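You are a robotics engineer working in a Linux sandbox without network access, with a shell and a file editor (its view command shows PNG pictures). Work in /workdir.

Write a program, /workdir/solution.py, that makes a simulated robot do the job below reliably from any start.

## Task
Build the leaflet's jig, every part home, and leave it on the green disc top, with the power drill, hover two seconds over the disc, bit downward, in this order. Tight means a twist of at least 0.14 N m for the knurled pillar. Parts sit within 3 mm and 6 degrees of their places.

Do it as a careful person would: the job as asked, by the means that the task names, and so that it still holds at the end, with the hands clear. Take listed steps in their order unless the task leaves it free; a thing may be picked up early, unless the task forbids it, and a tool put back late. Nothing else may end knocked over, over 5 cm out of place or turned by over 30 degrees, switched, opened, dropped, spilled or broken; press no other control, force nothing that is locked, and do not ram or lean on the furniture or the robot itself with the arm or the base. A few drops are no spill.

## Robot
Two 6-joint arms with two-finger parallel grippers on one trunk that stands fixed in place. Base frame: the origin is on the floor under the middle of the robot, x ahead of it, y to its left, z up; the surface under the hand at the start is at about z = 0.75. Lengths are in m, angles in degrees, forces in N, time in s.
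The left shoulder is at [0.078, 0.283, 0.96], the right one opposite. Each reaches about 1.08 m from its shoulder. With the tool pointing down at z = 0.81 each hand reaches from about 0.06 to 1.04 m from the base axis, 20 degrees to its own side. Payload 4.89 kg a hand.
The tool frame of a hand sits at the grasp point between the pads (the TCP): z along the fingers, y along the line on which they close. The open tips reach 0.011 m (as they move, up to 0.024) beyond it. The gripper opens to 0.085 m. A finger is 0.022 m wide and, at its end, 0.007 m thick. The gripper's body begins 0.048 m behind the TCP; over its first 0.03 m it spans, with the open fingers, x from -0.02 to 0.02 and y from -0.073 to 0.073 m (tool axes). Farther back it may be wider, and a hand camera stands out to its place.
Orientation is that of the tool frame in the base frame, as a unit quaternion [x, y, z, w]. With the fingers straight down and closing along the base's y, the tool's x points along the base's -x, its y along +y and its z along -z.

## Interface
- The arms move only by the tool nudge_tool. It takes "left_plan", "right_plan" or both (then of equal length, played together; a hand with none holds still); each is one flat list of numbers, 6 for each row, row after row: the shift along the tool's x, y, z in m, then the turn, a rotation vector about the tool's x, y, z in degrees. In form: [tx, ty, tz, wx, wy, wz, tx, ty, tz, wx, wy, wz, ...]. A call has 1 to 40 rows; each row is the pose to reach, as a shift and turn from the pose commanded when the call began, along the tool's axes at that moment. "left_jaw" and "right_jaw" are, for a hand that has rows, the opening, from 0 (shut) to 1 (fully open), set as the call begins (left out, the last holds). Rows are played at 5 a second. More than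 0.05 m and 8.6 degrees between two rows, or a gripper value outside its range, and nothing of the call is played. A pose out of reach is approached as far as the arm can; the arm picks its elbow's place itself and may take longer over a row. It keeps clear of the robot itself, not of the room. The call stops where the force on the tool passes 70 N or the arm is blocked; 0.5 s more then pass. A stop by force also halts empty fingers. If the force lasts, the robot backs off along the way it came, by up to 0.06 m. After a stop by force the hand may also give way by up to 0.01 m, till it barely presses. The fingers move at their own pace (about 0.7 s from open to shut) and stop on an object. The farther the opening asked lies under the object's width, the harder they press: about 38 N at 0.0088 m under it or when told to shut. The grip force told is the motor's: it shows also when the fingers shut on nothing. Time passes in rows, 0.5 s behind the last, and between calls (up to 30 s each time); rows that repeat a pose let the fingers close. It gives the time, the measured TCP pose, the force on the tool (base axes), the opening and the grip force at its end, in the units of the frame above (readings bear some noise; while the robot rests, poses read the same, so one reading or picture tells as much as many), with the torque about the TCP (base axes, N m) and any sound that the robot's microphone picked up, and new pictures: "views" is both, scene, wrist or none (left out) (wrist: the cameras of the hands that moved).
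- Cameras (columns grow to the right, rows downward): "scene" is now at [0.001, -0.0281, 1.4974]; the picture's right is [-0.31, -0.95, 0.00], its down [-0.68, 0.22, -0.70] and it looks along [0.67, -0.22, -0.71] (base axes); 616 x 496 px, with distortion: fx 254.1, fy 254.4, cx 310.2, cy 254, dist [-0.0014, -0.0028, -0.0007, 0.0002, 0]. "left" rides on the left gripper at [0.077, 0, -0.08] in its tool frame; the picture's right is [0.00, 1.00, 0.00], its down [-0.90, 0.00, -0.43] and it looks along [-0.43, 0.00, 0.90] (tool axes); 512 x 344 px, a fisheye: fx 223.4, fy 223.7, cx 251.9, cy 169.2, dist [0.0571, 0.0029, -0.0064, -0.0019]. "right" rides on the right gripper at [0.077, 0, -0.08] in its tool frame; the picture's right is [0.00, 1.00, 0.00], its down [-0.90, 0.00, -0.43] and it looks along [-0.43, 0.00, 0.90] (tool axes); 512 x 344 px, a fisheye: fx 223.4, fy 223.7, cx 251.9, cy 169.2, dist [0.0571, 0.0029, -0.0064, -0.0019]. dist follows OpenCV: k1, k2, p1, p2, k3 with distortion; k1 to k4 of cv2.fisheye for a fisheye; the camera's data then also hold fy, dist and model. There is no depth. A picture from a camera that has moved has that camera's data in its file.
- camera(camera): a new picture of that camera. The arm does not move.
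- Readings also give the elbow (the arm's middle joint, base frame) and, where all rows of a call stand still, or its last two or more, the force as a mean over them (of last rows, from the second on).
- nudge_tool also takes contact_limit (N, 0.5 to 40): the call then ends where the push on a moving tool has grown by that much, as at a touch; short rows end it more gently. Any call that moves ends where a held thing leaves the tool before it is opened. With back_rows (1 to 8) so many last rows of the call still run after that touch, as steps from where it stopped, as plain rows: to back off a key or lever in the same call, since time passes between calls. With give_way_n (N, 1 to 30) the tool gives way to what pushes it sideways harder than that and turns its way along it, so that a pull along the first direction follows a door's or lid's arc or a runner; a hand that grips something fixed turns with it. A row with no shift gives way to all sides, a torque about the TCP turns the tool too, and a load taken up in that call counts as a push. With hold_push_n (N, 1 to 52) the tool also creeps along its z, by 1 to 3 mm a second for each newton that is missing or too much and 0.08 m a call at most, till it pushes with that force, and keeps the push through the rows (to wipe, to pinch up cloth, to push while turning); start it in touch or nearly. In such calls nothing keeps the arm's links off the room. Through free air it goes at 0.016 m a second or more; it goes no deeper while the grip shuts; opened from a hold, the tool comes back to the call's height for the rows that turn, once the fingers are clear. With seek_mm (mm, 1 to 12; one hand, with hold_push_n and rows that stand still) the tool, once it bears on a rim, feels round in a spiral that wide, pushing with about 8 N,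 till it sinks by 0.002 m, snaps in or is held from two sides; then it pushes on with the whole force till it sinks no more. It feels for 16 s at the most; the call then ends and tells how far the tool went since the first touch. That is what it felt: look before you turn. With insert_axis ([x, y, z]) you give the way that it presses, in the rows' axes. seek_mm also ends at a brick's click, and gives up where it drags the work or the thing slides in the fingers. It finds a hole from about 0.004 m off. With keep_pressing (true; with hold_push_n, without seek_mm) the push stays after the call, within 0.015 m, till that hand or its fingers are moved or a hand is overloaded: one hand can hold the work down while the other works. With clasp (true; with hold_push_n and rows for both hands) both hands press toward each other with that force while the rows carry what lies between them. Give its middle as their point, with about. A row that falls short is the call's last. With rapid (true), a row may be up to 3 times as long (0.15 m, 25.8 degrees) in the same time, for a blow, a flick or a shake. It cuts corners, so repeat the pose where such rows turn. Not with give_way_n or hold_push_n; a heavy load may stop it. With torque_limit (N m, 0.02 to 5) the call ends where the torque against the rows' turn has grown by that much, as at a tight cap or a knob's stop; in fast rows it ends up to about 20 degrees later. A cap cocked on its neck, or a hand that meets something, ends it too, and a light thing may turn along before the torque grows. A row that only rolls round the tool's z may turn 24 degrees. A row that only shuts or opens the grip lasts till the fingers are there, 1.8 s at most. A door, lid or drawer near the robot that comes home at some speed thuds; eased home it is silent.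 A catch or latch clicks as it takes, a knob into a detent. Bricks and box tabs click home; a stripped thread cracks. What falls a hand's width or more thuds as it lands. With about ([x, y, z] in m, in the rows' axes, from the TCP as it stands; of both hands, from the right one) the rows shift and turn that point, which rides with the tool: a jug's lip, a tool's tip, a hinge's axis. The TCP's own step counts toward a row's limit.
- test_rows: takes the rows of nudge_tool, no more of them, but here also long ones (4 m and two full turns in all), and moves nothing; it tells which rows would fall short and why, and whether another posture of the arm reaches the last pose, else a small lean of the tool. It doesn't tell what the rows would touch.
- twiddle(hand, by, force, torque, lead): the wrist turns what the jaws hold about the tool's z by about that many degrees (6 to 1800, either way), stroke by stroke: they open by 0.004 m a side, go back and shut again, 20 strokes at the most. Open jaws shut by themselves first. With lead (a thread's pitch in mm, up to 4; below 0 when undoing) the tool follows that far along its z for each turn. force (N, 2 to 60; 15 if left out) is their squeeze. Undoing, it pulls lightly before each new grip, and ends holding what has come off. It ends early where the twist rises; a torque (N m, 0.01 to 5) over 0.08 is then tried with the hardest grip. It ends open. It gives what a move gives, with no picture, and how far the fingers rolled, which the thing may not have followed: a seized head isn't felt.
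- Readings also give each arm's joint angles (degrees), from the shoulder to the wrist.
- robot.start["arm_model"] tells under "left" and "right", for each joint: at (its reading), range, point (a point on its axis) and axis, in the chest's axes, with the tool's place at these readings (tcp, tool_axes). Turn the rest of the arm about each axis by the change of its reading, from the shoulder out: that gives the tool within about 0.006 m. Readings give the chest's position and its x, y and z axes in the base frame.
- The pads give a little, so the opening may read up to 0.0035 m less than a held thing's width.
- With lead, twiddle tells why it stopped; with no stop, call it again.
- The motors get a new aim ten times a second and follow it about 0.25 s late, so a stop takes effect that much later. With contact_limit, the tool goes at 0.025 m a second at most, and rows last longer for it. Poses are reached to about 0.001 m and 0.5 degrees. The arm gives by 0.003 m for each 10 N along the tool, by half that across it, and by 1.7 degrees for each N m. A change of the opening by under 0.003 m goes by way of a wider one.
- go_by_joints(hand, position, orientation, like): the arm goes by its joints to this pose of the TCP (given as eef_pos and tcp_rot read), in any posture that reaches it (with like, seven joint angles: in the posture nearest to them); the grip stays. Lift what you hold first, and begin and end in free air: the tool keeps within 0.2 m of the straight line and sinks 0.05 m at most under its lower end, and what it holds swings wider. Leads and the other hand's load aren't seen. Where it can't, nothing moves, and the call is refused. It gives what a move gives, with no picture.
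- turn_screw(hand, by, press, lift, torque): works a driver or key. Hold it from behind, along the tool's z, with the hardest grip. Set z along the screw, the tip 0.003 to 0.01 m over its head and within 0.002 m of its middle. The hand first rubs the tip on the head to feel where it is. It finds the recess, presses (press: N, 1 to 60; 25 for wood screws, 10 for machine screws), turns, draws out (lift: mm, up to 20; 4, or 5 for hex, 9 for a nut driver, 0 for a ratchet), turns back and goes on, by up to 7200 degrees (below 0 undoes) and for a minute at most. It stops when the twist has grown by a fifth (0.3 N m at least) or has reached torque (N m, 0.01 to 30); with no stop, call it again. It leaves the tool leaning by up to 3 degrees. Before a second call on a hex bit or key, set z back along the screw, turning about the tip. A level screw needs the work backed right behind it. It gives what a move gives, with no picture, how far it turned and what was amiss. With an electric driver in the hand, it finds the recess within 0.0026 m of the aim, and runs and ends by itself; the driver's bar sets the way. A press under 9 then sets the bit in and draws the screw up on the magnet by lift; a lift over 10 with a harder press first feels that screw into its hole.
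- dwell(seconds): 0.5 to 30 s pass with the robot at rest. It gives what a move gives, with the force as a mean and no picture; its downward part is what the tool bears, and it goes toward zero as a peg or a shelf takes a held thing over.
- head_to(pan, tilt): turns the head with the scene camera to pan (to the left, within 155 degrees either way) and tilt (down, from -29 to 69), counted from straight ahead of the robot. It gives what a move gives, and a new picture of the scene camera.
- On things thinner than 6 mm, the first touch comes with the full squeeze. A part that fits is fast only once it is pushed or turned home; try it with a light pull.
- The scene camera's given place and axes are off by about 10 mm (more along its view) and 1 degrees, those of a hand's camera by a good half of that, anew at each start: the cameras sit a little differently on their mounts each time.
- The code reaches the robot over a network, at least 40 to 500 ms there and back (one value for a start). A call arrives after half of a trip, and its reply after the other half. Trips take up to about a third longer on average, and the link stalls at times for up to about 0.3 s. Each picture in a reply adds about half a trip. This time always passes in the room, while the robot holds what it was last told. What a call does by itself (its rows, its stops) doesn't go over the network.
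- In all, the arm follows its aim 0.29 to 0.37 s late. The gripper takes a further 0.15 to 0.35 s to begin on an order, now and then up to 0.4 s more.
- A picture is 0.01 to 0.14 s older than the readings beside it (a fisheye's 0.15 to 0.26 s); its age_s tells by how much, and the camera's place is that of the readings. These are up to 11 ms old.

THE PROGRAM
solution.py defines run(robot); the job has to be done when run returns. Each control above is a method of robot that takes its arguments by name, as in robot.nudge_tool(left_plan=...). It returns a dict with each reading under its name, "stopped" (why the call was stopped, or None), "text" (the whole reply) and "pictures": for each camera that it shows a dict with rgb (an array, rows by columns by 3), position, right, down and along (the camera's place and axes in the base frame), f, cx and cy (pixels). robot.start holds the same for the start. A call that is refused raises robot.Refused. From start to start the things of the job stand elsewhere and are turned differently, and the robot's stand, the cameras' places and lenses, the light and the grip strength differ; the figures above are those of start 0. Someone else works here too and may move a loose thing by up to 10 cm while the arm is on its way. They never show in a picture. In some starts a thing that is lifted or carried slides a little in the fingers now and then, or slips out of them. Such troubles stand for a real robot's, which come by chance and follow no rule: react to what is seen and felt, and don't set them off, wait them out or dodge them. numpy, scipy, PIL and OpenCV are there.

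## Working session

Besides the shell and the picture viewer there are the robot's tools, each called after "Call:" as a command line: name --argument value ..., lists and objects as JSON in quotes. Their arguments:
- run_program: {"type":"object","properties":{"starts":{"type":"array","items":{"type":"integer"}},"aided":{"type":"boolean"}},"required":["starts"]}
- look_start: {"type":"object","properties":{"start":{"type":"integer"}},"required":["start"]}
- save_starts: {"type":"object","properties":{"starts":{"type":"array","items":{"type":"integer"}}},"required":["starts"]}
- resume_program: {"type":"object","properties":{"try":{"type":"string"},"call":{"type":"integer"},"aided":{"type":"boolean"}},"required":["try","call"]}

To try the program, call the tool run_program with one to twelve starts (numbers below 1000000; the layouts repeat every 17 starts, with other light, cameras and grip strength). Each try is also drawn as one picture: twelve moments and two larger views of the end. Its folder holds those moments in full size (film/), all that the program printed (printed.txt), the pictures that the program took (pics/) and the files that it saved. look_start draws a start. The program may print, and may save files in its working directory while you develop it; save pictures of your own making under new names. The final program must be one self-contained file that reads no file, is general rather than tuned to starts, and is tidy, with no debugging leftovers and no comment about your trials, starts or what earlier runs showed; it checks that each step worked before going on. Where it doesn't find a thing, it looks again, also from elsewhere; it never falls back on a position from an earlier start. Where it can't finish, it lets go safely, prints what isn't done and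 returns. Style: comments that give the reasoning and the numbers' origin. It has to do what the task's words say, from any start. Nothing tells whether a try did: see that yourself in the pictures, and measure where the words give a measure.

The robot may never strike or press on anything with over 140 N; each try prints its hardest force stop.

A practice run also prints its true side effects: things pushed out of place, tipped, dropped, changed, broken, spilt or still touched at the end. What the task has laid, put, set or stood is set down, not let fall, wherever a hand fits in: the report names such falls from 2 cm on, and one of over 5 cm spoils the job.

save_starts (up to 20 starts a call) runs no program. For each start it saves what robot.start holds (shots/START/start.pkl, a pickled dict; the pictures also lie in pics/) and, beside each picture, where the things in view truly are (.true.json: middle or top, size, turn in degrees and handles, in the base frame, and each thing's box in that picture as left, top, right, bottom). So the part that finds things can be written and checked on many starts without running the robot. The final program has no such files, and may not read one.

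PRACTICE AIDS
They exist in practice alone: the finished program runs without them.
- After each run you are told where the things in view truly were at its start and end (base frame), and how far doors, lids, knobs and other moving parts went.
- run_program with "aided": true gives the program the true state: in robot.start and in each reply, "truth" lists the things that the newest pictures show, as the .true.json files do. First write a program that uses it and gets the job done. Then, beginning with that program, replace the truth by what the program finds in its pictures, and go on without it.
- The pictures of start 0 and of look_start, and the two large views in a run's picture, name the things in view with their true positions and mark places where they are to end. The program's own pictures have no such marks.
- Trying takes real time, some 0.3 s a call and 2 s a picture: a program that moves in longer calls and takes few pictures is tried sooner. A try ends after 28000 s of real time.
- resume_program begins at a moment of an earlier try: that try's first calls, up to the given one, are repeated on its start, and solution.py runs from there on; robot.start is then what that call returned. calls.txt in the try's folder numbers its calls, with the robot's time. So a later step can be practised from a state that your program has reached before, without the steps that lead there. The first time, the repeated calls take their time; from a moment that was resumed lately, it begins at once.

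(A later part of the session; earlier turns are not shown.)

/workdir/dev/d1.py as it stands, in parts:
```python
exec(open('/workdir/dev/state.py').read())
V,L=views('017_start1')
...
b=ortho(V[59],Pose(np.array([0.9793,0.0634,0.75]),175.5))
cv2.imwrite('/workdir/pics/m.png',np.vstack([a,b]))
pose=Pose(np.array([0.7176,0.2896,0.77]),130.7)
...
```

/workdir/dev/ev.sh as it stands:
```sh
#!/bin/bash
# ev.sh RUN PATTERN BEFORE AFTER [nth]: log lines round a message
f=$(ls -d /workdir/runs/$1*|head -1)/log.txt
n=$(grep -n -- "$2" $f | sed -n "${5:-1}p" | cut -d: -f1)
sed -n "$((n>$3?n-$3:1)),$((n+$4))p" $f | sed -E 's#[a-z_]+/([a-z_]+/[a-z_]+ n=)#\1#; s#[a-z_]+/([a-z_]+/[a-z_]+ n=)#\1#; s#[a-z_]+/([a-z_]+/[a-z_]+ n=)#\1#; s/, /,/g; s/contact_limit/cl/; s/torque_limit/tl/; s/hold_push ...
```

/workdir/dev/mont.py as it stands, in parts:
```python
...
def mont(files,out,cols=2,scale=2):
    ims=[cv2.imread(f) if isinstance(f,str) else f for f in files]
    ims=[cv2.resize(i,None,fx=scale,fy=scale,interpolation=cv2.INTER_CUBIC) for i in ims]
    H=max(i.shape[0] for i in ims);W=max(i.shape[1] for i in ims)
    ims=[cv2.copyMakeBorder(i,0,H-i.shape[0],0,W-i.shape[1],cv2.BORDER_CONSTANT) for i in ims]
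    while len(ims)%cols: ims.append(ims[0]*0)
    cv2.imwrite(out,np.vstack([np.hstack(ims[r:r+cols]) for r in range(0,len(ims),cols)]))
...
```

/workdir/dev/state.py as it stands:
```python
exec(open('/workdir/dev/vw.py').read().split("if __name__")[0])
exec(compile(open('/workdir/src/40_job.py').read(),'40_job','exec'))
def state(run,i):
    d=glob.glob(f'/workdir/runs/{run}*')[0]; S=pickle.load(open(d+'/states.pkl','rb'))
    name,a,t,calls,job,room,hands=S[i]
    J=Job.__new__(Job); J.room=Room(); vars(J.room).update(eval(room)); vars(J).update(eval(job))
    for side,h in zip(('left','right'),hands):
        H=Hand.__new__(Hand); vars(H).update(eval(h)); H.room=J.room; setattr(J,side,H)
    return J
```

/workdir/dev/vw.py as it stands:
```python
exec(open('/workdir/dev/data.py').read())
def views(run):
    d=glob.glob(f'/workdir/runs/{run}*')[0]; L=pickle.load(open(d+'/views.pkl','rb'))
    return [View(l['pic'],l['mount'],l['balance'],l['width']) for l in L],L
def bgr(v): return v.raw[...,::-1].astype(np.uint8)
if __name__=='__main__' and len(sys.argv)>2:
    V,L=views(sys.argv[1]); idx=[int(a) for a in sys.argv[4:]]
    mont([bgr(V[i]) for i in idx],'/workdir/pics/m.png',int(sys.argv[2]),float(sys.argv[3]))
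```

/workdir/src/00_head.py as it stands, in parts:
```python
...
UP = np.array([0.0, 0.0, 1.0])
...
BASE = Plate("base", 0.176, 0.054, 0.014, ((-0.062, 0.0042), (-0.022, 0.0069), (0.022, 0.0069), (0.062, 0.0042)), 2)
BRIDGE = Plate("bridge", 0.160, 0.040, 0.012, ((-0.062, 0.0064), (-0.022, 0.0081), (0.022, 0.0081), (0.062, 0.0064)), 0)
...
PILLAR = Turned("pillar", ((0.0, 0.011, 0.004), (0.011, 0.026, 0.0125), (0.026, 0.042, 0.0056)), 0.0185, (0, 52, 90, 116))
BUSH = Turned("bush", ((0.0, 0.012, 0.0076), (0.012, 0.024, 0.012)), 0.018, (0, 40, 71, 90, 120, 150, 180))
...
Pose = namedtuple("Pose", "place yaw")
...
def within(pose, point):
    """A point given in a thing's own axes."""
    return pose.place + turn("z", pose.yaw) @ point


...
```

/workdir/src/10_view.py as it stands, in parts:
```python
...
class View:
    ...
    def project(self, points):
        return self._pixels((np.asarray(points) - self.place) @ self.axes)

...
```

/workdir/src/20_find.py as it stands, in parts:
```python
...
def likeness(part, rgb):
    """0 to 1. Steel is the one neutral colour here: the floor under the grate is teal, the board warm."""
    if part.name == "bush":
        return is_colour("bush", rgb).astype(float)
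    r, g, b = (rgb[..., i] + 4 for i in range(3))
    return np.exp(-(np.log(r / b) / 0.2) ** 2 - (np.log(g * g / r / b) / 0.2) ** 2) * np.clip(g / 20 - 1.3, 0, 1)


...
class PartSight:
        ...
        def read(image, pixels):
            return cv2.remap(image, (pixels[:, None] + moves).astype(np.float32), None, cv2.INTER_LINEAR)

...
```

Call:
run_program --starts '[5,24,25,38,36,31]' --aided true

```text
start 5: the program ran to its end; ended at 479 s after 191 calls; force stops 0; side effects: none; picture: runs/019_start5/film.png
truly, at the start (base frame, m): green disc top top [0.878, -0.462, 0.997], turned 2.0 degrees; jig base middle [0.865, 0.21, 0.777], turned -90.0 degrees; jig bridge middle [0.782, 0.21, 0.776], turned -90.0 degrees; knurled pillar middle [0.596, 0.313, 0.771], turned 152.0 degrees; drill bush middle [0.636, 0.18, 0.762], turned -162.0 degrees; knurled pillar middle [0.705, 0.245, 0.78], turned 0.0 degrees; drill bush middle [0.71, 0.033, 0.762], turned 155.0 degrees; power drill middle [1.03, -0.005, 0.888], turned 148.0 degrees; round green disc middle [0.878, -0.462, 0.888], turned 2.0 degrees
truly, at the end (base frame, m): green disc top top [0.878, -0.462, 0.997], turned 2.0 degrees; jig base middle [0.86, 0.253, 0.777], turned -94.0 degrees; jig bridge middle [0.805, 0.192, 0.776], turned -91.0 degrees; knurled pillar middle [1.043, 0.244, 0.763], turned 64.0 degrees; drill bush middle [0.636, 0.18, 0.762], turned -162.0 degrees; knurled pillar middle [0.865, 0.315, 0.794], turned 35.0 degrees; drill bush middle [0.71, 0.033, 0.762], turned 155.0 degrees; power drill middle [1.03, -0.005, 0.888], turned 148.0 degrees; round green disc middle [0.878, -0.462, 0.888], turned 2.0 degrees; drill chuck middle [0.924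, 0.061, 0.948], turned to 0.0 degrees (shut 0.0, open 360.0); drill torque collar middle [0.956, 0.041, 0.948], turned to 240.0 degrees (shut 0.0, open 240.0); jig board middle [0.79, 0.21, 0.76], turned -90.0 degrees; battery release button middle [0.964, 0.036, 0.787], turned to -0.0 degrees (shut 0.0, open 12.0)
truly, parts that move: drill chuck turns from 0 (shut) to 360 (open) degrees: 0 at the start, 0 to 0 on the way, 0 at the end; drill torque collar turns from 0 (shut) to 240 (open) degrees: 240 at the start, 240 to 240 on the way, 240 at the end; drill speed switch slides from 0 (shut) to 12 (open) mm: 0 at the start, 0 to 0 on the way, 0 at the end; drill trigger slides from 0 (shut) to 9 (open) mm: -0 at the start, -0 to -0 on the way, -0 at the end; battery release button turns from 0 (shut) to 12 (open) degrees: -0 at the start, -0 to -0 on the way, -0 at the end; drill direction switch slides from -5 (shut) to 5 (open) mm: 5 at the start, 5 to 5 on the way, 5 at the end
fit pillar: the pillar 2 slipped out of the fingers
fit pillar: no pillar is in sight
fit pillar: no pillar is in sight
fit pillar: no pillar is in sight
fit pillar: no pillar is in sight
fit pillar: no pillar is in sight
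clear hands: the left hand has no clear way
clear hands: the left hand has no clear way
clear hands: the left hand has no clear way
clear hands: the left hand has no clear way
clear hands: the left hand has no clear way
clear hands: the left hand has no clear way
Not done: fit pillar, fit bridge, fit bush, fit bush, jig to disc, hover drill, clear hands

start 24: the program ran to its end; ended at 628 s after 277 calls; force stops 0; side effects: none; picture: runs/019_start24/film.png
truly, at the start (base frame, m): green disc top top [0.754, -0.417, 0.997], turned -2.0 degrees; jig base middle [0.765, 0.21, 0.777], turned -90.0 degrees; jig bridge middle [0.682, 0.21, 0.776], turned -90.0 degrees; knurled pillar middle [0.53, 0.329, 0.771], turned 73.0 degrees; drill bush middle [0.641, 0.039, 0.762], turned -147.0 degrees; knurled pillar middle [0.605, 0.245, 0.78], turned 0.0 degrees; drill bush middle [0.494, 0.125, 0.762], turned -157.0 degrees; power drill middle [0.988, 0.011, 0.888], turned -164.0 degrees; round green disc middle [0.754, -0.417, 0.888], turned -2.0 degrees
truly, at the end (base frame, m): green disc top top [0.754, -0.417, 0.997], turned -2.0 degrees; jig base middle [0.767, -0.511, 1.004], turned -180.0 degrees; jig bridge middle [0.767, -0.511, 1.032], turned -180.0 degrees; knurled pillar middle [0.705, -0.511, 1.022], turned 23.0 degrees; drill bush middle [0.789, -0.511, 1.038], turned 93.0 degrees; drill bush middle [0.745, -0.511, 1.038], turned 23.0 degrees; power drill middle [0.986, 0.012, 0.888], turned -166.0 degrees; round green disc middle [0.754, -0.417, 0.888], turned -2.0 degrees
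truly, parts that move: drill chuck turns from 0 (shut) to 360 (open) degrees: 0 at the start, 0 to 0 on the way, 0 at the end; drill torque collar turns from 0 (shut) to 240 (open) degrees: 240 at the start, 240 to 240 on the way, 240 at the end; drill speed switch slides from 0 (shut) to 12 (open) mm: 0 at the start, 0 to 0 on the way, 0 at the end; battery release button turns from 0 (shut) to 12 (open) degrees: -0 at the start, -0 to -0 on the way, -0 at the end; drill trigger slides from 0 (shut) to 9 (open) mm: -0 at the start, -0 to -0 on the way, -0 at the end; drill direction switch slides from -5 (shut) to 5 (open) mm: 5 at the start, 5 to 5 on the way, 5 at the end
jig to disc: the base slipped out of the fingers
return drill: the drill is no longer where it was

start 25: the program ran to its end; ended at 518 s after 192 calls; force stops 0; side effects: jig pillar1 on the floor; picture: runs/019_start25/film.png
truly, at the start (base frame, m): green disc top top [0.836, -0.462, 0.997], turned 0.0 degrees; jig base middle [0.815, 0.16, 0.777], turned -90.0 degrees; jig bridge middle [0.732, 0.16, 0.776], turned -90.0 degrees; knurled pillar middle [0.655, 0.255, 0.78], turned 0.0 degrees; drill bush middle [0.543, 0.099, 0.762], turned 2.0 degrees; knurled pillar middle [0.552, 0.145, 0.771], turned -159.0 degrees; drill bush middle [0.578, -0.082, 0.762], turned 64.0 degrees; power drill middle [1.02, -0.025, 0.888], turned 150.0 degrees; round green disc middle [0.836, -0.462, 0.888], turned 0.0 degrees
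truly, at the end (base frame, m): green disc top top [0.836, -0.462, 0.997], turned 0.0 degrees; jig base middle [0.804, 0.219, 0.777], turned -92.0 degrees; jig bridge middle [0.732, 0.16, 0.776], turned -90.0 degrees; knurled pillar middle [0.806, 0.281, 0.794], turned 38.0 degrees; drill bush middle [0.543, 0.099, 0.762], turned 2.0 degrees; knurled pillar middle [0.365, 0.136, 0.039], turned -60.0 degrees; drill bush middle [0.578, -0.082, 0.762], turned 64.0 degrees; power drill middle [1.02, -0.025, 0.888], turned 150.0 degrees; round green disc middle [0.836, -0.462, 0.888], turned 0.0 degrees; drill chuck middle [0.912, 0.038, 0.948], turned to 0.0 degrees (shut 0.0, open 360.0); drill torque collar middle [0.945, 0.019, 0.948], turned to 240.0 degrees (shut 0.0, open 240.0); drill speed switch middle [1.006, -0.017, 0.982], slid to 0.0 (shut 0.0, open 0.012)
truly, parts that move: drill chuck turns from 0 (shut) to 360 (open) degrees: 0 at the start, 0 to 0 on the way, 0 at the end; drill torque collar turns from 0 (shut) to 240 (open) degrees: 240 at the start, 240 to 240 on the way, 240 at the end; drill speed switch slides from 0 (shut) to 12 (open) mm: 0 at the start, 0 to 0 on the way, 0 at the end; drill trigger slides from 0 (shut) to 9 (open) mm: -0 at the start, -0 to -0 on the way, -0 at the end; battery release button turns from 0 (shut) to 12 (open) degrees: -0 at the start, -0 to -0 on the way, -0 at the end; drill direction switch slides from -5 (shut) to 5 (open) mm: 5 at the start, 5 to 5 on the way, 5 at the end
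fit pillar: the pillar 2 slipped out of the fingers
fit pillar: no pillar is in sight
fit pillar: no pillar is in sight
fit pillar: no pillar is in sight
fit pillar: no pillar is in sight
fit pillar: no pillar is in sight
clear hands: the left hand has no clear way
clear hands: the left hand has no clear way
clear hands: the left hand has no clear way
clear hands: the left hand has no clear way
clear hands: the left hand has no clear way
clear hands: the left hand has no clear way
Not done: fit pillar, fit bridge, fit bush, fit bush, jig to disc, hover drill, clear hands

start 38: the program ran to its end; ended at 375 s after 173 calls; force stops 0; side effects: none; picture: runs/019_start38/film.png
truly, at the start (base frame, m): green disc top top [0.811, -0.526, 0.997], turned -2.0 degrees; jig base middle [0.815, 0.11, 0.777], turned -90.0 degrees; jig bridge middle [0.732, 0.11, 0.776], turned -90.0 degrees; knurled pillar middle [0.616, -0.095, 0.771], turned -62.0 degrees; drill bush middle [0.585, 0.076, 0.762], turned -20.0 degrees; knurled pillar middle [0.536, 0.203, 0.771], turned 114.0 degrees; drill bush middle [0.655, 0.015, 0.77], turned 0.0 degrees; power drill middle [0.968, -0.051, 0.888], turned 165.0 degrees; round green disc middle [0.812, -0.526, 0.888], turned -2.0 degrees
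truly, at the end (base frame, m): green disc top top [0.811, -0.526, 0.997], turned -2.0 degrees; jig base middle [0.805, 0.152, 0.777], turned -104.0 degrees; jig bridge middle [0.732, 0.11, 0.776], turned -90.0 degrees; knurled pillar middle [0.82, 0.212, 0.794], turned -36.0 degrees; drill bush middle [0.585, 0.076, 0.762], turned -20.0 degrees; knurled pillar middle [0.79, 0.092, 0.794], turned 150.0 degrees; drill bush middle [0.655, 0.015, 0.77], turned 0.0 degrees; power drill middle [0.968, -0.051, 0.888], turned 165.0 degrees; round green disc middle [0.812, -0.526, 0.888], turned -2.0 degrees
truly, parts that move: drill chuck turns from 0 (shut) to 360 (open) degrees: 0 at the start, 0 to 0 on the way, 0 at the end; drill torque collar turns from 0 (shut) to 240 (open) degrees: 240 at the start, 240 to 240 on the way, 240 at the end; drill speed switch slides from 0 (shut) to 12 (open) mm: 0 at the start, 0 to 0 on the way, 0 at the end; drill trigger slides from 0 (shut) to 9 (open) mm: -0 at the start, -0 to -0 on the way, -0 at the end; battery release button turns from 0 (shut) to 12 (open) degrees: -0 at the start, -0 to -0 on the way, -0 at the end; drill direction switch slides from -5 (shut) to 5 (open) mm: 5 at the start, 5 to 5 on the way, 5 at the end
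fit bridge: the fingers met something on the way to the bridge
fit bridge: the fingers met something on the way to the bridge
fit bridge: the fingers met something on the way to the bridge
fit bridge: the fingers met something on the way to the bridge
fit bridge: the fingers met something on the way to the bridge
fit bridge: the fingers met something on the way to the bridge
Not done: fit bridge, fit bush, fit bush, jig to disc, hover drill

start 36: the program ran to its end; ended at 322 s after 147 calls; force stops 0; side effects: none; picture: runs/019_start36/film.png
truly, at the start (base frame, m): green disc top top [0.824, -0.497, 0.997], turned 1.0 degrees; jig base middle [0.815, 0.21, 0.777], turned -90.0 degrees; jig bridge middle [0.732, 0.21, 0.776], turned -90.0 degrees; knurled pillar middle [0.655, 0.305, 0.78], turned 0.0 degrees; drill bush middle [0.558, 0.302, 0.762], turned -72.0 degrees; knurled pillar middle [0.588, 0.068, 0.771], turned -81.0 degrees; drill bush middle [0.655, 0.115, 0.77], turned 0.0 degrees; power drill middle [1.003, 0.042, 0.888], turned 157.0 degrees; round green disc middle [0.824, -0.497, 0.888], turned 1.0 degrees
truly, at the end (base frame, m): green disc top top [0.824, -0.497, 0.997], turned 1.0 degrees; jig base middle [0.807, 0.266, 0.777], turned -99.0 degrees; jig bridge middle [0.73, 0.21, 0.776], turned -91.0 degrees; knurled pillar middle [0.656, 0.305, 0.78], turned 0.0 degrees; drill bush middle [0.558, 0.302, 0.762], turned -72.0 degrees; knurled pillar middle [0.816, 0.327, 0.794], turned -51.0 degrees; drill bush middle [0.655, 0.115, 0.77], turned 0.0 degrees; power drill middle [1.003, 0.042, 0.888], turned 157.0 degrees; round green disc middle [0.824, -0.497, 0.888], turned 1.0 degrees
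truly, parts that move: drill chuck turns from 0 (shut) to 360 (open) degrees: 0 at the start, 0 to 0 on the way, 0 at the end; drill torque collar turns from 0 (shut) to 240 (open) degrees: 240 at the start, 240 to 240 on the way, 240 at the end; drill speed switch slides from 0 (shut) to 12 (open) mm: 0 at the start, 0 to 0 on the way, 0 at the end; drill trigger slides from 0 (shut) to 9 (open) mm: -0 at the start, -0 to -0 on the way, -0 at the end; battery release button turns from 0 (shut) to 12 (open) degrees: -0 at the start, -0 to -0 on the way, -0 at the end; drill direction switch slides from -5 (shut) to 5 (open) mm: 5 at the start, 5 to 5 on the way, 5 at the end
fit pillar: the pillar is not down on the base
fit pillar: the pillar is not down on the base
fit pillar: the pillar is not down on the base
fit pillar: the pillar is not down on the base
fit pillar: the pillar is not down on the base
fit pillar: the pillar is not down on the base
Not done: fit pillar, fit pillar, fit bridge, fit bush, fit bush, jig to disc, hover drill

start 31: the program ran to its end; ended at 484 s after 245 calls; force stops 0; side effects: none; picture: runs/019_start31/film.png
truly, at the start (base frame, m): green disc top top [0.831, -0.414, 0.997], turned 0.0 degrees; jig base middle [0.815, 0.26, 0.777], turned -90.0 degrees; jig bridge middle [0.732, 0.26, 0.776], turned -90.0 degrees; knurled pillar middle [0.655, 0.355, 0.78], turned 0.0 degrees; drill bush middle [0.573, 0.27, 0.762], turned 156.0 degrees; knurled pillar middle [0.655, 0.295, 0.78], turned 0.0 degrees; drill bush middle [0.581, 0.127, 0.762], turned 143.0 degrees; power drill middle [0.856, 0.017, 0.888], turned 147.0 degrees; round green disc middle [0.832, -0.414, 0.888], turned 0.0 degrees
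truly, at the end (base frame, m): green disc top top [0.831, -0.414, 0.997], turned 0.0 degrees; jig base middle [0.805, 0.259, 0.777], turned -90.0 degrees; jig bridge middle [0.688, 0.213, 0.776], turned -91.0 degrees; knurled pillar middle [0.556, 0.246, 0.766], turned -80.0 degrees; drill bush middle [0.573, 0.27, 0.762], turned 156.0 degrees; knurled pillar middle [0.811, 0.313, 0.805], turned 59.0 degrees; drill bush middle [0.581, 0.127, 0.762], turned 143.0 degrees; power drill middle [0.856, 0.017, 0.888], turned 147.0 degrees; round green disc middle [0.832, -0.414, 0.888], turned 0.0 degrees
truly, parts that move: drill chuck turns from 0 (shut) to 360 (open) degrees: 0 at the start, 0 to 0 on the way, 0 at the end; drill torque collar turns from 0 (shut) to 240 (open) degrees: 240 at the start, 240 to 240 on the way, 240 at the end; drill speed switch slides from 0 (shut) to 12 (open) mm: 0 at the start, 0 to 0 on the way, 0 at the end; drill trigger slides from 0 (shut) to 9 (open) mm: -0 at the start, -0 to -0 on the way, -0 at the end; battery release button turns from 0 (shut) to 12 (open) degrees: -0 at the start, -0 to -0 on the way, -0 at the end; drill direction switch slides from -5 (shut) to 5 (open) mm: 5 at the start, 5 to 5 on the way, 5 at the end
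fit pillar: the pillar 1 slipped out of the fingers
fit pillar: the wrist has no room to turn the pillar
fit pillar: the wrist has no room to turn the pillar
fit pillar: the wrist has no room to turn the pillar
fit pillar: the pillar 1 slipped out of the fingers
fit pillar: the pillar 1 does not stand
Not done: fit pillar, fit pillar, fit bridge, fit bush, fit bush, jig to disc, hover drill
```

```bash
cd /workdir && for r in 5 25 31; do echo "== $r"; W=170 dev/ev.sh 019_start$r "slipped out" 9 0; done; echo; W=170 dev/ev.sh 019_start31 "slipped out" 9 0 2;  echo == 24; W=170 dev/ev.sh 019_start24 "slipped out" 5 12
```

```text
== 5
view 21
score approach_part 0.30
194.3 l approach_part/go n=3  p=[0.595,0.3135,0.8163] yaw=0.1 lean=0.3 F=[0.0,-0.5,-0.2] T=[0.0,0.01,0.01] w=0.0455 g=0.1 
197.2 l feel/go n=11 {'cl': 6} p=[0.5952,0.3135,0.7871] yaw=0.1 lean=0.3 F=[0.0,-0.2,0.0] T=[0.01,0.02,0.0] w=0.0455 g=0.1 
199.2 l grasp/rest n=3 0.0 p=[0.5952,0.3135,0.7873] yaw=0.1 lean=0.3 F=[-0.1,0.1,0.4] T=[0.0,-0.03,-0.01] w=0.0248 g=33.8 
200.7 l take_part/go n=4  p=[0.5945,0.3135,0.8378] yaw=0.1 lean=0.3 F=[0.1,-0.2,0.1] T=[-0.01,0.02,0.0] w=0.0248 g=33.6 
204.5 l travel/go n=12  p=[0.9077,0.2557,0.8712] yaw=0.1 lean=0.3 F=[0.0,-0.4,-0.7] T=[-0.02,0.0,0.02] w=0.0 g=26.0 
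205.3 l check/rest n=3  p=[0.9077,0.2559,0.8714] yaw=0.1 lean=0.3 F=[-0.4,-0.2,-0.1] T=[-0.02,-0.01,0.01] w=0.0 g=26.1 ['row 1: the held thing left the tool
207.4 l let_go/rest n=3 0.045 p=[0.9077,0.2559,0.8714] yaw=0.1 lean=0.3 F=[-0.1,-0.0,-0.1] T=[0.0,-0.01,-0.01] w=0.0455 g=0.0 
!!!! fit pillar: the pillar 2 slipped out of the fingers
== 25
201.9 l travel/go n=15 0.046 p=[0.5536,0.1445,0.8375] yaw=60.1 lean=0.2 F=[0.1,-0.5,-0.5] T=[-0.03,0.0,0.0] w=0.0461 g=0.0 
view 21
score approach_part 0.33
203.7 l approach_part/go n=3  p=[0.5532,0.1445,0.8172] yaw=60.0 lean=0.2 F=[-0.4,-0.3,-0.3] T=[0.02,0.05,-0.04] w=0.0461 g=0.0 
206.9 l feel/go n=12 {'cl': 6} p=[0.5536,0.1442,0.7865] yaw=60.0 lean=0.2 F=[-0.3,-0.6,-0.1] T=[-0.01,0.0,0.0] w=0.0461 g=0.1 
208.9 l grasp/rest n=3 0.0 p=[0.5537,0.1442,0.7867] yaw=60.0 lean=0.1 F=[-0.0,0.0,-0.0] T=[0.02,0.02,0.01] w=0.0247 g=35.9 
210.5 l take_part/go n=4  p=[0.5535,0.1443,0.836] yaw=60.0 lean=0.1 F=[-0.9,0.1,0.1] T=[0.01,-0.05,0.01] w=0.0001 g=28.7 
211.4 l check/rest n=3  p=[0.5535,0.1443,0.8359] yaw=60.0 lean=0.1 F=[0.4,0.4,-0.5] T=[0.01,-0.01,0.02] w=0.0001 g=28.5 ['heard: thud,thud','row 1: the held thing left th
213.6 l let_go/rest n=3 0.046 p=[0.5535,0.1443,0.8359] yaw=60.0 lean=0.1 F=[0.2,0.1,0.2] T=[0.01,0.0,0.01] w=0.0468 g=0.0 
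!!!! fit pillar: the pillar 2 slipped out of the fingers
== 31
76.0 l grasp/rest n=3 0.0 p=[0.6568,0.2956,0.7961] yaw=-30.1 lean=0.2 F=[-0.2,-0.7,0.3] T=[0.01,0.0,0.01] w=0.0248 g=25.8 
77.7 l take_part/go n=4  p=[0.6557,0.2971,0.8466] yaw=-30.1 lean=0.2 F=[0.2,0.0,-0.7] T=[-0.01,0.01,0.01] w=0.0248 g=25.9 
79.8 l travel/go n=6  p=[0.863,0.2597,0.8697] yaw=-0.0 lean=0.3 F=[-0.6,-1.2,0.2] T=[-0.01,0.0,-0.01] w=0.0248 g=25.8 
view 14
TRUE knurled pillar [0.862,0.26,0.854] yaw 31.0 tilt 0
match_plate [0.8163,0.2616,0.784] -90.1 [0.96,0.41,0.42,0.96]
82.2 l travel/go n=5  p=[0.8169,0.3235,0.8706] yaw=29.8 lean=0.3 F=[-0.3,0.3,-0.4] T=[0.01,-0.03,-0.04] w=0.0001 g=20.8 
83.0 l check/rest n=3  p=[0.8169,0.3235,0.8706] yaw=29.7 lean=0.2 F=[0.0,-0.2,-0.5] T=[0.01,0.01,-0.03] w=0.0001 g=20.9 ['row 1: the held thing left the tool
85.2 l let_go/rest n=3 0.047 p=[0.8169,0.3234,0.8706] yaw=29.7 lean=0.2 F=[-0.3,-0.2,0.0] T=[0.03,0.0,0.0] w=0.0467 g=0.1 
!!!! fit pillar: the pillar 1 slipped out of the fingers

view 47
score approach_part 0.26
307.1 l approach_part/go n=3  p=[0.6572,0.3568,0.8268] yaw=0.0 lean=0.1 F=[-0.8,-0.9,0.5] T=[0.0,-0.05,-0.01] w=0.0456 g=0.1 
310.4 l feel/go n=12 {'cl': 6} p=[0.6567,0.3571,0.7969] yaw=0.0 lean=0.1 F=[-0.4,0.4,-1.0] T=[-0.02,-0.01,0.0] w=0.0456 g=0.2 
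312.4 l grasp/rest n=3 0.0 p=[0.6567,0.3567,0.797] yaw=-0.1 lean=0.4 F=[1.1,-2.0,0.2] T=[-0.1,-0.01,0.01] w=0.024 g=26.0 
314.0 l take_part/go n=4  p=[0.6573,0.3584,0.8456] yaw=0.0 lean=0.1 F=[0.5,-0.4,-0.3] T=[0.02,0.0,-0.01] w=0.024 g=26.0 
316.8 l travel/go n=6  p=[0.8525,0.3192,0.8704] yaw=0.0 lean=0.1 F=[-0.1,-0.3,0.3] T=[-0.02,-0.05,0.0] w=0.0 g=20.8 ['row 6: the held thing left the tool
317.6 l check/rest n=3  p=[0.8525,0.3193,0.8704] yaw=0.0 lean=0.1 F=[-0.2,-0.2,-0.3] T=[0.01,0.03,0.01] w=0.0 g=20.3 ['row 1: the held thing left the tool
319.9 l let_go/rest n=3 0.046 p=[0.8525,0.3193,0.8704] yaw=0.0 lean=0.1 F=[0.1,0.1,-0.0] T=[0.01,0.0,0.03] w=0.046 g=0.2 
!!!! fit pillar: the pillar 1 slipped out of the fingers
== 24
408.6 r grasp/rest n=3 0.044 p=[0.7615,0.2044,0.794] yaw=84.2 lean=10.2 F=[-0.7,0.1,0.3] T=[-0.16,-0.09,-0.07] w=0.054 g=23.5 
410.0 r take_plate/go n=3  p=[0.7619,0.2053,0.8181] yaw=84.1 lean=10.2 F=[-0.5,0.2,-7.9] T=[0.0,0.02,0.05] w=0.054 g=23.2 
412.4 r travel/go n=26  p=[0.7622,0.1496,0.9022] yaw=51.8 lean=10.0 F=[0.3,0.2,-1.7] T=[-0.01,0.09,0.01] w=0.044 g=0.0 ['row 8: the held thing left the tool
413.8 r check/rest n=3  p=[0.7614,0.1509,0.903] yaw=52.6 lean=10.2 F=[-0.0,0.0,-0.0] T=[-0.06,0.01,-0.01] w=0.044 g=0.0 
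415.7 r let_go/rest n=3 0.076 p=[0.7614,0.151,0.903] yaw=52.6 lean=10.2 F=[0.0,-0.1,-0.0] T=[-0.02,-0.01,0.0] w=0.0761 g=0.1 
!!!! jig to disc: the base slipped out of the fingers
417.8 r travel/go n=6  p=[0.7631,0.1751,0.9081] yaw=84.9 lean=15.5 F=[0.1,-0.4,-0.2] T=[-0.02,-0.01,0.02] w=0.0761 g=0.1 
view 40
TRUE jig base [0.764,0.196,0.777] yaw -103.0 tilt 0
TRUE jig bridge [0.763,0.196,0.804] yaw -103.0 tilt 0
TRUE knurled pillar [0.75,0.136,0.794] yaw 100.0 tilt 0
TRUE drill bush [0.768,0.218,0.81] yaw 170.0 tilt 0
TRUE knurled pillar [0.778,0.257,0.794] yaw 28.0 tilt 0
TRUE drill bush [0.758,0.175,0.81] yaw 100.0 tilt 0
TRUE jig board [0.691,0.21,0.76] yaw -90.0 tilt 0
match_plate None [0.18,0.03,0.09]
420.4 r travel/go n=7  p=[0.6967,0.1375,1.0276] yaw=-235.1 lean=0.2 F=[-0.6,0.0,0.5] T=[0.01,0.0,-0.01] w=0.0761 g=0.0 
view 41
```

```bash
cd /workdir && echo == 36; W=170 dev/ev.sh 019_start36 "not down" 14 0; grep -A1 "score height" runs/019_start36/log.txt | tr -d '\n'; echo; echo == 38; W=170 dev/ev.sh 019_start38 "fingers met" 9 0; grep -n "fit_plates" runs/019_start3[68]/log.txt | cut -c1-260
```

```text
== 36
182.8 l screw/stroke n=10 0.0{'tl': 0.1} p=[0.8141,0.3303,0.8104] yaw=-76.0 lean=0.2 F=[-1.6,0.9,1.1] T=[0.08,0.02,-0.08] w=0.0245 g=31.7 ['row 10: the torque grew by the
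184.8 l screw/rest n=3 0.036 p=[0.8149,0.33,0.8106] yaw=-75.5 lean=0.2 F=[-0.5,-0.1,-0.1] T=[-0.01,0.01,0.0] w=0.0364 g=0.0 
188.4 l screw/go n=14  p=[0.8148,0.3297,0.8108] yaw=30.7 lean=0.4 F=[-0.2,-0.3,-0.2] T=[0.03,-0.02,0.0] w=0.0364 g=0.2 
190.6 l screw/stroke n=21 0.0{'tl': 0.2} p=[0.8147,0.3299,0.8107] yaw=29.1 lean=0.4 F=[0.1,1.0,0.3] T=[0.0,0.06,-0.13] w=0.0249 g=31.7 ['row 6: the torque grew by the amo
192.5 l fit_pillar/rest n=3 0.04 p=[0.8146,0.3299,0.8107] yaw=29.5 lean=0.4 F=[-0.0,0.1,0.1] T=[-0.02,-0.03,0.03] w=0.0402 g=0.1 
194.1 l fit_pillar/go n=4  p=[0.8136,0.3296,0.8562] yaw=30.1 lean=0.4 F=[0.3,0.4,-0.1] T=[0.0,-0.03,0.02] w=0.0402 g=0.0 
196.2 l travel/go n=6  p=[0.8206,0.2693,0.8822] yaw=0.4 lean=24.8 F=[-0.4,0.2,0.4] T=[0.0,-0.02,-0.04] w=0.0402 g=0.0 
view 18
TRUE jig base [0.813,0.268,0.777] yaw -91.0 tilt 0
TRUE knurled pillar [0.655,0.305,0.78] yaw 0.0 tilt 0
TRUE knurled pillar [0.814,0.33,0.794] yaw -44.0 tilt 0
match_plate [0.8128,0.267,0.784] -91.0 [0.72,0.36,0.38,0.72]
score height_over_seat 0.22
height_over_seat 11.0 
!!!! fit pillar: the pillar is not down on the base
      score height_over_seat 0.22      height_over_seat 11.0 --      score height_over_seat 0.23      height_over_seat 10.5 --      score height_over_seat 0.24      height_over_seat 11.5 --      score height_over_seat 0.27      height_over_seat 12.0 --      score height_over_seat 0.26      height_over_seat 11.5 --      score height_over_seat 0.24      height_over_seat 12.0 --      score height_over_seat 0.26      height_over_seat 12.0 --      score height_over_seat 0.23      height_over_seat 12.0 --      score height_over_seat 0.23      height_over_seat 12.0 --      score height_over_seat 0.25      height_over_seat 12.0 --      score height_over_seat 0.26      height_over_seat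 11.0 
== 38
==== fit_bridge () t=288.4
290.5 l travel/go n=5  p=[0.7776,0.1097,0.8694] yaw=0.6 lean=0.2 F=[-0.3,-0.4,-0.1] T=[-0.03,0.0,0.0] w=0.0404 g=0.0 
view 25
match_plate [0.731,0.1094,0.782] -90.2 [0.96,0.38,0.34,0.96]
294.1 l travel/go n=13 0.062 p=[0.7295,0.1086,0.8448] yaw=-89.4 lean=0.2 F=[-0.3,-1.1,-0.1] T=[0.01,0.03,0.0] w=0.0622 g=0.0 
view 26
match_plate [0.7307,0.109,0.782] -90.2 [0.82,0.33,0.34,0.82]
295.6 l take_plate/go n=3  p=[0.7304,0.1093,0.825] yaw=-89.4 lean=0.2 F=[0.3,0.2,-0.4] T=[0.0,0.01,-0.01] w=0.0622 g=0.0 
298.5 l feel/go n=12 {'cl': 6} p=[0.7313,0.1082,0.8019] yaw=-89.4 lean=0.3 F=[-0.9,-0.2,1.5] T=[0.01,-0.06,-0.01] w=0.0629 g=0.1 ["row 11: touch
!!!! fit bridge: the fingers met something on the way to the bridge
runs/019_start36/log.txt:28:      fit_plates [('base', '[0.8148, 0.2089, 0.784] 89.9'), ('bridge', '[0.7316, 0.2088, 0.782] 90.0')] [0.0007, -0.0062, -0.0094, 0.0032, 0.0025, -0.0076] share 0.68 
runs/019_start36/log.txt:37:      fit_plates [('base', '[0.8145, 0.2092, 0.784] -90.0'), ('bridge', '[0.7314, 0.2092, 0.782] -90.0')] [0.0005, -0.0046, -0.0091, 0.0075, 0.0038, -0.0082] share 0.75 
runs/019_start36/log.txt:45:      fit_plates [('base', '[0.8145, 0.2092, 0.784] -90.0'), ('bridge', '[0.7314, 0.2092, 0.782] -90.0')] [-0.0007, -0.0011, -0.0072, 0.001, -0.0002, 0.0017] share 0.47 
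runs/019_start38/log.txt:28:      fit_plates [('base', '[0.8134, 0.1087, 0.784] 89.9'), ('bridge', '[0.7303, 0.1088, 0.782] 89.9')] [-0.0006, 0.0014, -0.0056, -0.0033, 0.0058, -0.006] share 0.73 
runs/019_start38/log.txt:37:      fit_plates [('base', '[0.8136, 0.1091, 0.784] -90.1'), ('bridge', '[0.7305, 0.1092, 0.782] -90.1')] [-0.001, 0.0017, -0.005, -0.0028, 0.008, -0.0062] share 0.78 
runs/019_start38/log.txt:45:      fit_plates [('base', '[0.8136, 0.1091, 0.784] -90.1'), ('bridge', '[0.7305, 0.1092, 0.782] -90.1')] [0.0043, -0.0047, -0.0051, -0.0003, 0.0039, 0.0024] share 0.49 
```

```bash
cd /workdir && cat > dev/h1.py <<'EOF'
exec(open('/workdir/dev/state.py').read())
import re
tiles=[]
for d in sorted(glob.glob('/workdir/runs/01[789]_start*')):
    run=os.path.basename(d); V,L=views(run); lines=open(d+'/log.txt').read().split('\n'); seen=0
    for k,l in enumerate(lines):
        if l.strip().startswith('height_over_seat'):
            j=max(i for i in range(k) if lines[i].strip().startswith('view ')); vi=int(lines[j].split()[1])
            m=[x for x in lines[j:k] if 'match_plate' in x][-1]; p=eval(re.search(r'\[.*?\]',m).group()); yaw=float(m.split(']')[1].split()[0])
            step=[x for x in lines[:k] if x.startswith('====')][-1]; idx=int(re.search(r'\((\d)',step).group(1))
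            part=PILLAR if 'pillar' in step else BUSH
            hole=within(Pose(np.array(p),yaw),((BASE if part is PILLAR else BRIDGE).holes[idx][0],0,0))
            tiles.append((run,vi,part.name,hole,l.split()[-1]))
pickle.dump(tiles,open('/workdir/dev/seat.pkl','wb'))
ims=[];cache={};cnt={}
for run,vi,name,hole,h in tiles:
    if name!='pillar' or cnt.get(run,0)>=2: continue
    cnt[run]=cnt.get(run,0)+1
    if run not in cache: cache[run]=views(run)[0]
    v=cache[run][vi]; c=v.project(hole+UP*0.012).astype(int)
    rgb=np.pad(np.clip(v.raw*v.balance,0,255),((50,50),(50,50),(0,0)))[c[1]+50-34:c[1]+50+34,c[0]+50-28:c[0]+50+28]
    im=np.hstack([rgb[...,::-1],np.repeat(likeness(PILLAR,rgb)[...,None]*255,3,2)]).astype(np.uint8); im=cv2.resize(im,None,fx=2.5,fy=2.5)
    cv2.putText(im,f'{run[1:3]}_{run[9:]} {h}',(2,12),0,0.45,(0,255,255)); ims.append(im)
mont(ims,'/workdir/pics/m.png',5,1.0)
EOF
python3 dev/h1.py; W=150 dev/ev.sh 019_start31 "slipped out" 0 60 | grep -vE "^[0-9.]+ l (travel|put_back|approach|set_down|withdraw)"
```

```text
!!!! fit pillar: the pillar 1 slipped out of the fingers
view 15
TRUE knurled pillar [0.821,0.314,0.805] yaw 59.0 tilt 0
view 16
TRUE knurled pillar [0.655,0.355,0.78] yaw 0.0 tilt 0
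view 17
spot_board [0.7419,0.2621,0.77] 0.0 
spot_parts [[0.657,0.358],[0.846,0.313],[0.893,0.118],[0.606,0.344]] 
spot_parts [[0.582,0.131],[0.575,0.269]] 
view 18
view 19
fit_part [0.6561,0.3561,0.7775] tilt 0 az 0 [0.46,0.3] 
view 20
score approach_part 0.26
110.6 l feel/go n=11 {'cl': 6} p=[0.6554,0.3562,0.7955] yaw=-0.1 lean=0.3 F=[0.2,-0.1,0.5] T=[-0.01,0.02,-0.05] w=0.0466 g=0.1 
112.4 l grasp/rest n=3 0.0 p=[0.6554,0.3561,0.7956] yaw=-0.1 lean=0.3 F=[-0.1,-0.2,0.2] T=[0.01,-0.02,0.0] w=0.025 g=26.0 
114.0 l take_part/go n=4  p=[0.6555,0.3549,0.8466] yaw=-0.1 lean=0.3 F=[0.2,-0.5,-0.6] T=[-0.03,0.0,0.01] w=0.025 g=26.0 
view 21
TRUE knurled pillar [0.864,0.261,0.856] yaw 0.0 tilt 0
match_plate [0.8162,0.2613,0.784] -90.0 [0.83,0.42,0.38,0.83]
!!!! fit pillar: the wrist has no room to turn the pillar
123.0 l feel/go n=10 {'cl': 3} p=[0.6553,0.356,0.8058] yaw=-0.1 lean=0.3 F=[-0.6,-0.7,-0.9] T=[0.01,0.03,0.0] w=0.025 g=25.9 ["row 4: touch
124.9 l let_go/rest n=3 0.047 p=[0.6552,0.3559,0.8061] yaw=-0.1 lean=0.3 F=[0.0,-0.2,-0.2] T=[0.0,0.02,0.01] w=0.0467 g=0.1 
view 22
TRUE knurled pillar [0.655,0.356,0.78] yaw -10.0 tilt 0
TRUE knurled pillar [0.821,0.314,0.805] yaw 59.0 tilt 0
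match_plate [0.8162,0.2615,0.784] -90.1 [0.75,0.42,0.34,0.38]
view 23
match_plate [0.8164,0.2612,0.784] -90.1 [0.82,0.41,0.39,0.82]
137.2 l take_plate/go n=2  p=[0.8156,0.2626,0.8207] yaw=-89.8 lean=0.3 F=[-0.1,0.4,-0.4] T=[0.0,0.0,0.01] w=0.0769 g=0.1 
140.3 l feel/go n=11 {'cl': 6} p=[0.8177,0.2612,0.7914] yaw=-89.8 lean=0.3 F=[0.6,0.1,0.8] T=[0.01,0.01,-0.03] w=0.0769 g=0.0 
142.3 l grasp/rest n=3 0.044 p=[0.8175,0.2611,0.7917] yaw=-89.8 lean=0.5 F=[-0.6,-0.4,0.7] T=[0.0,0.13,0.01] w=0.054 g=23.4 
143.7 l take_plate/go n=3  p=[0.8158,0.2616,0.8164] yaw=-89.8 lean=0.3 F=[0.4,0.2,-3.3] T=[-0.04,0.02,0.0] w=0.054 g=23.2 
148.4 l feel/go n=11 {'cl': 3} p=[0.8057,0.2771,0.7918] yaw=-89.8 lean=0.3 F=[-1.3,-0.4,-2.6] T=[-0.18,0.08,-0.05] w=0.054 g=22.9 ["row 8: touch
150.2 l let_go/rest n=3 0.077 p=[0.8057,0.2771,0.7919] yaw=-89.8 lean=0.3 F=[-0.0,0.1,-0.3] T=[-0.02,0.02,-0.01] w=0.0776 g=0.2 
151.9 l move_base/go n=4  p=[0.8067,0.2781,0.842] yaw=-89.8 lean=0.3 F=[-0.1,-0.2,-0.9] T=[0.01,0.04,0.03] w=0.0776 g=0.1 
view 24
TRUE jig base [0.805,0.276,0.777] yaw -90.0 tilt 0
TRUE knurled pillar [0.811,0.33,0.805] yaw 59.0 tilt 0
view 25
view 26
spot_board [0.7419,0.2611,0.77] 0.0 
spot_parts [[0.657,0.358],[0.831,0.337],[0.606,0.345],[0.765,0.052]] 
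```

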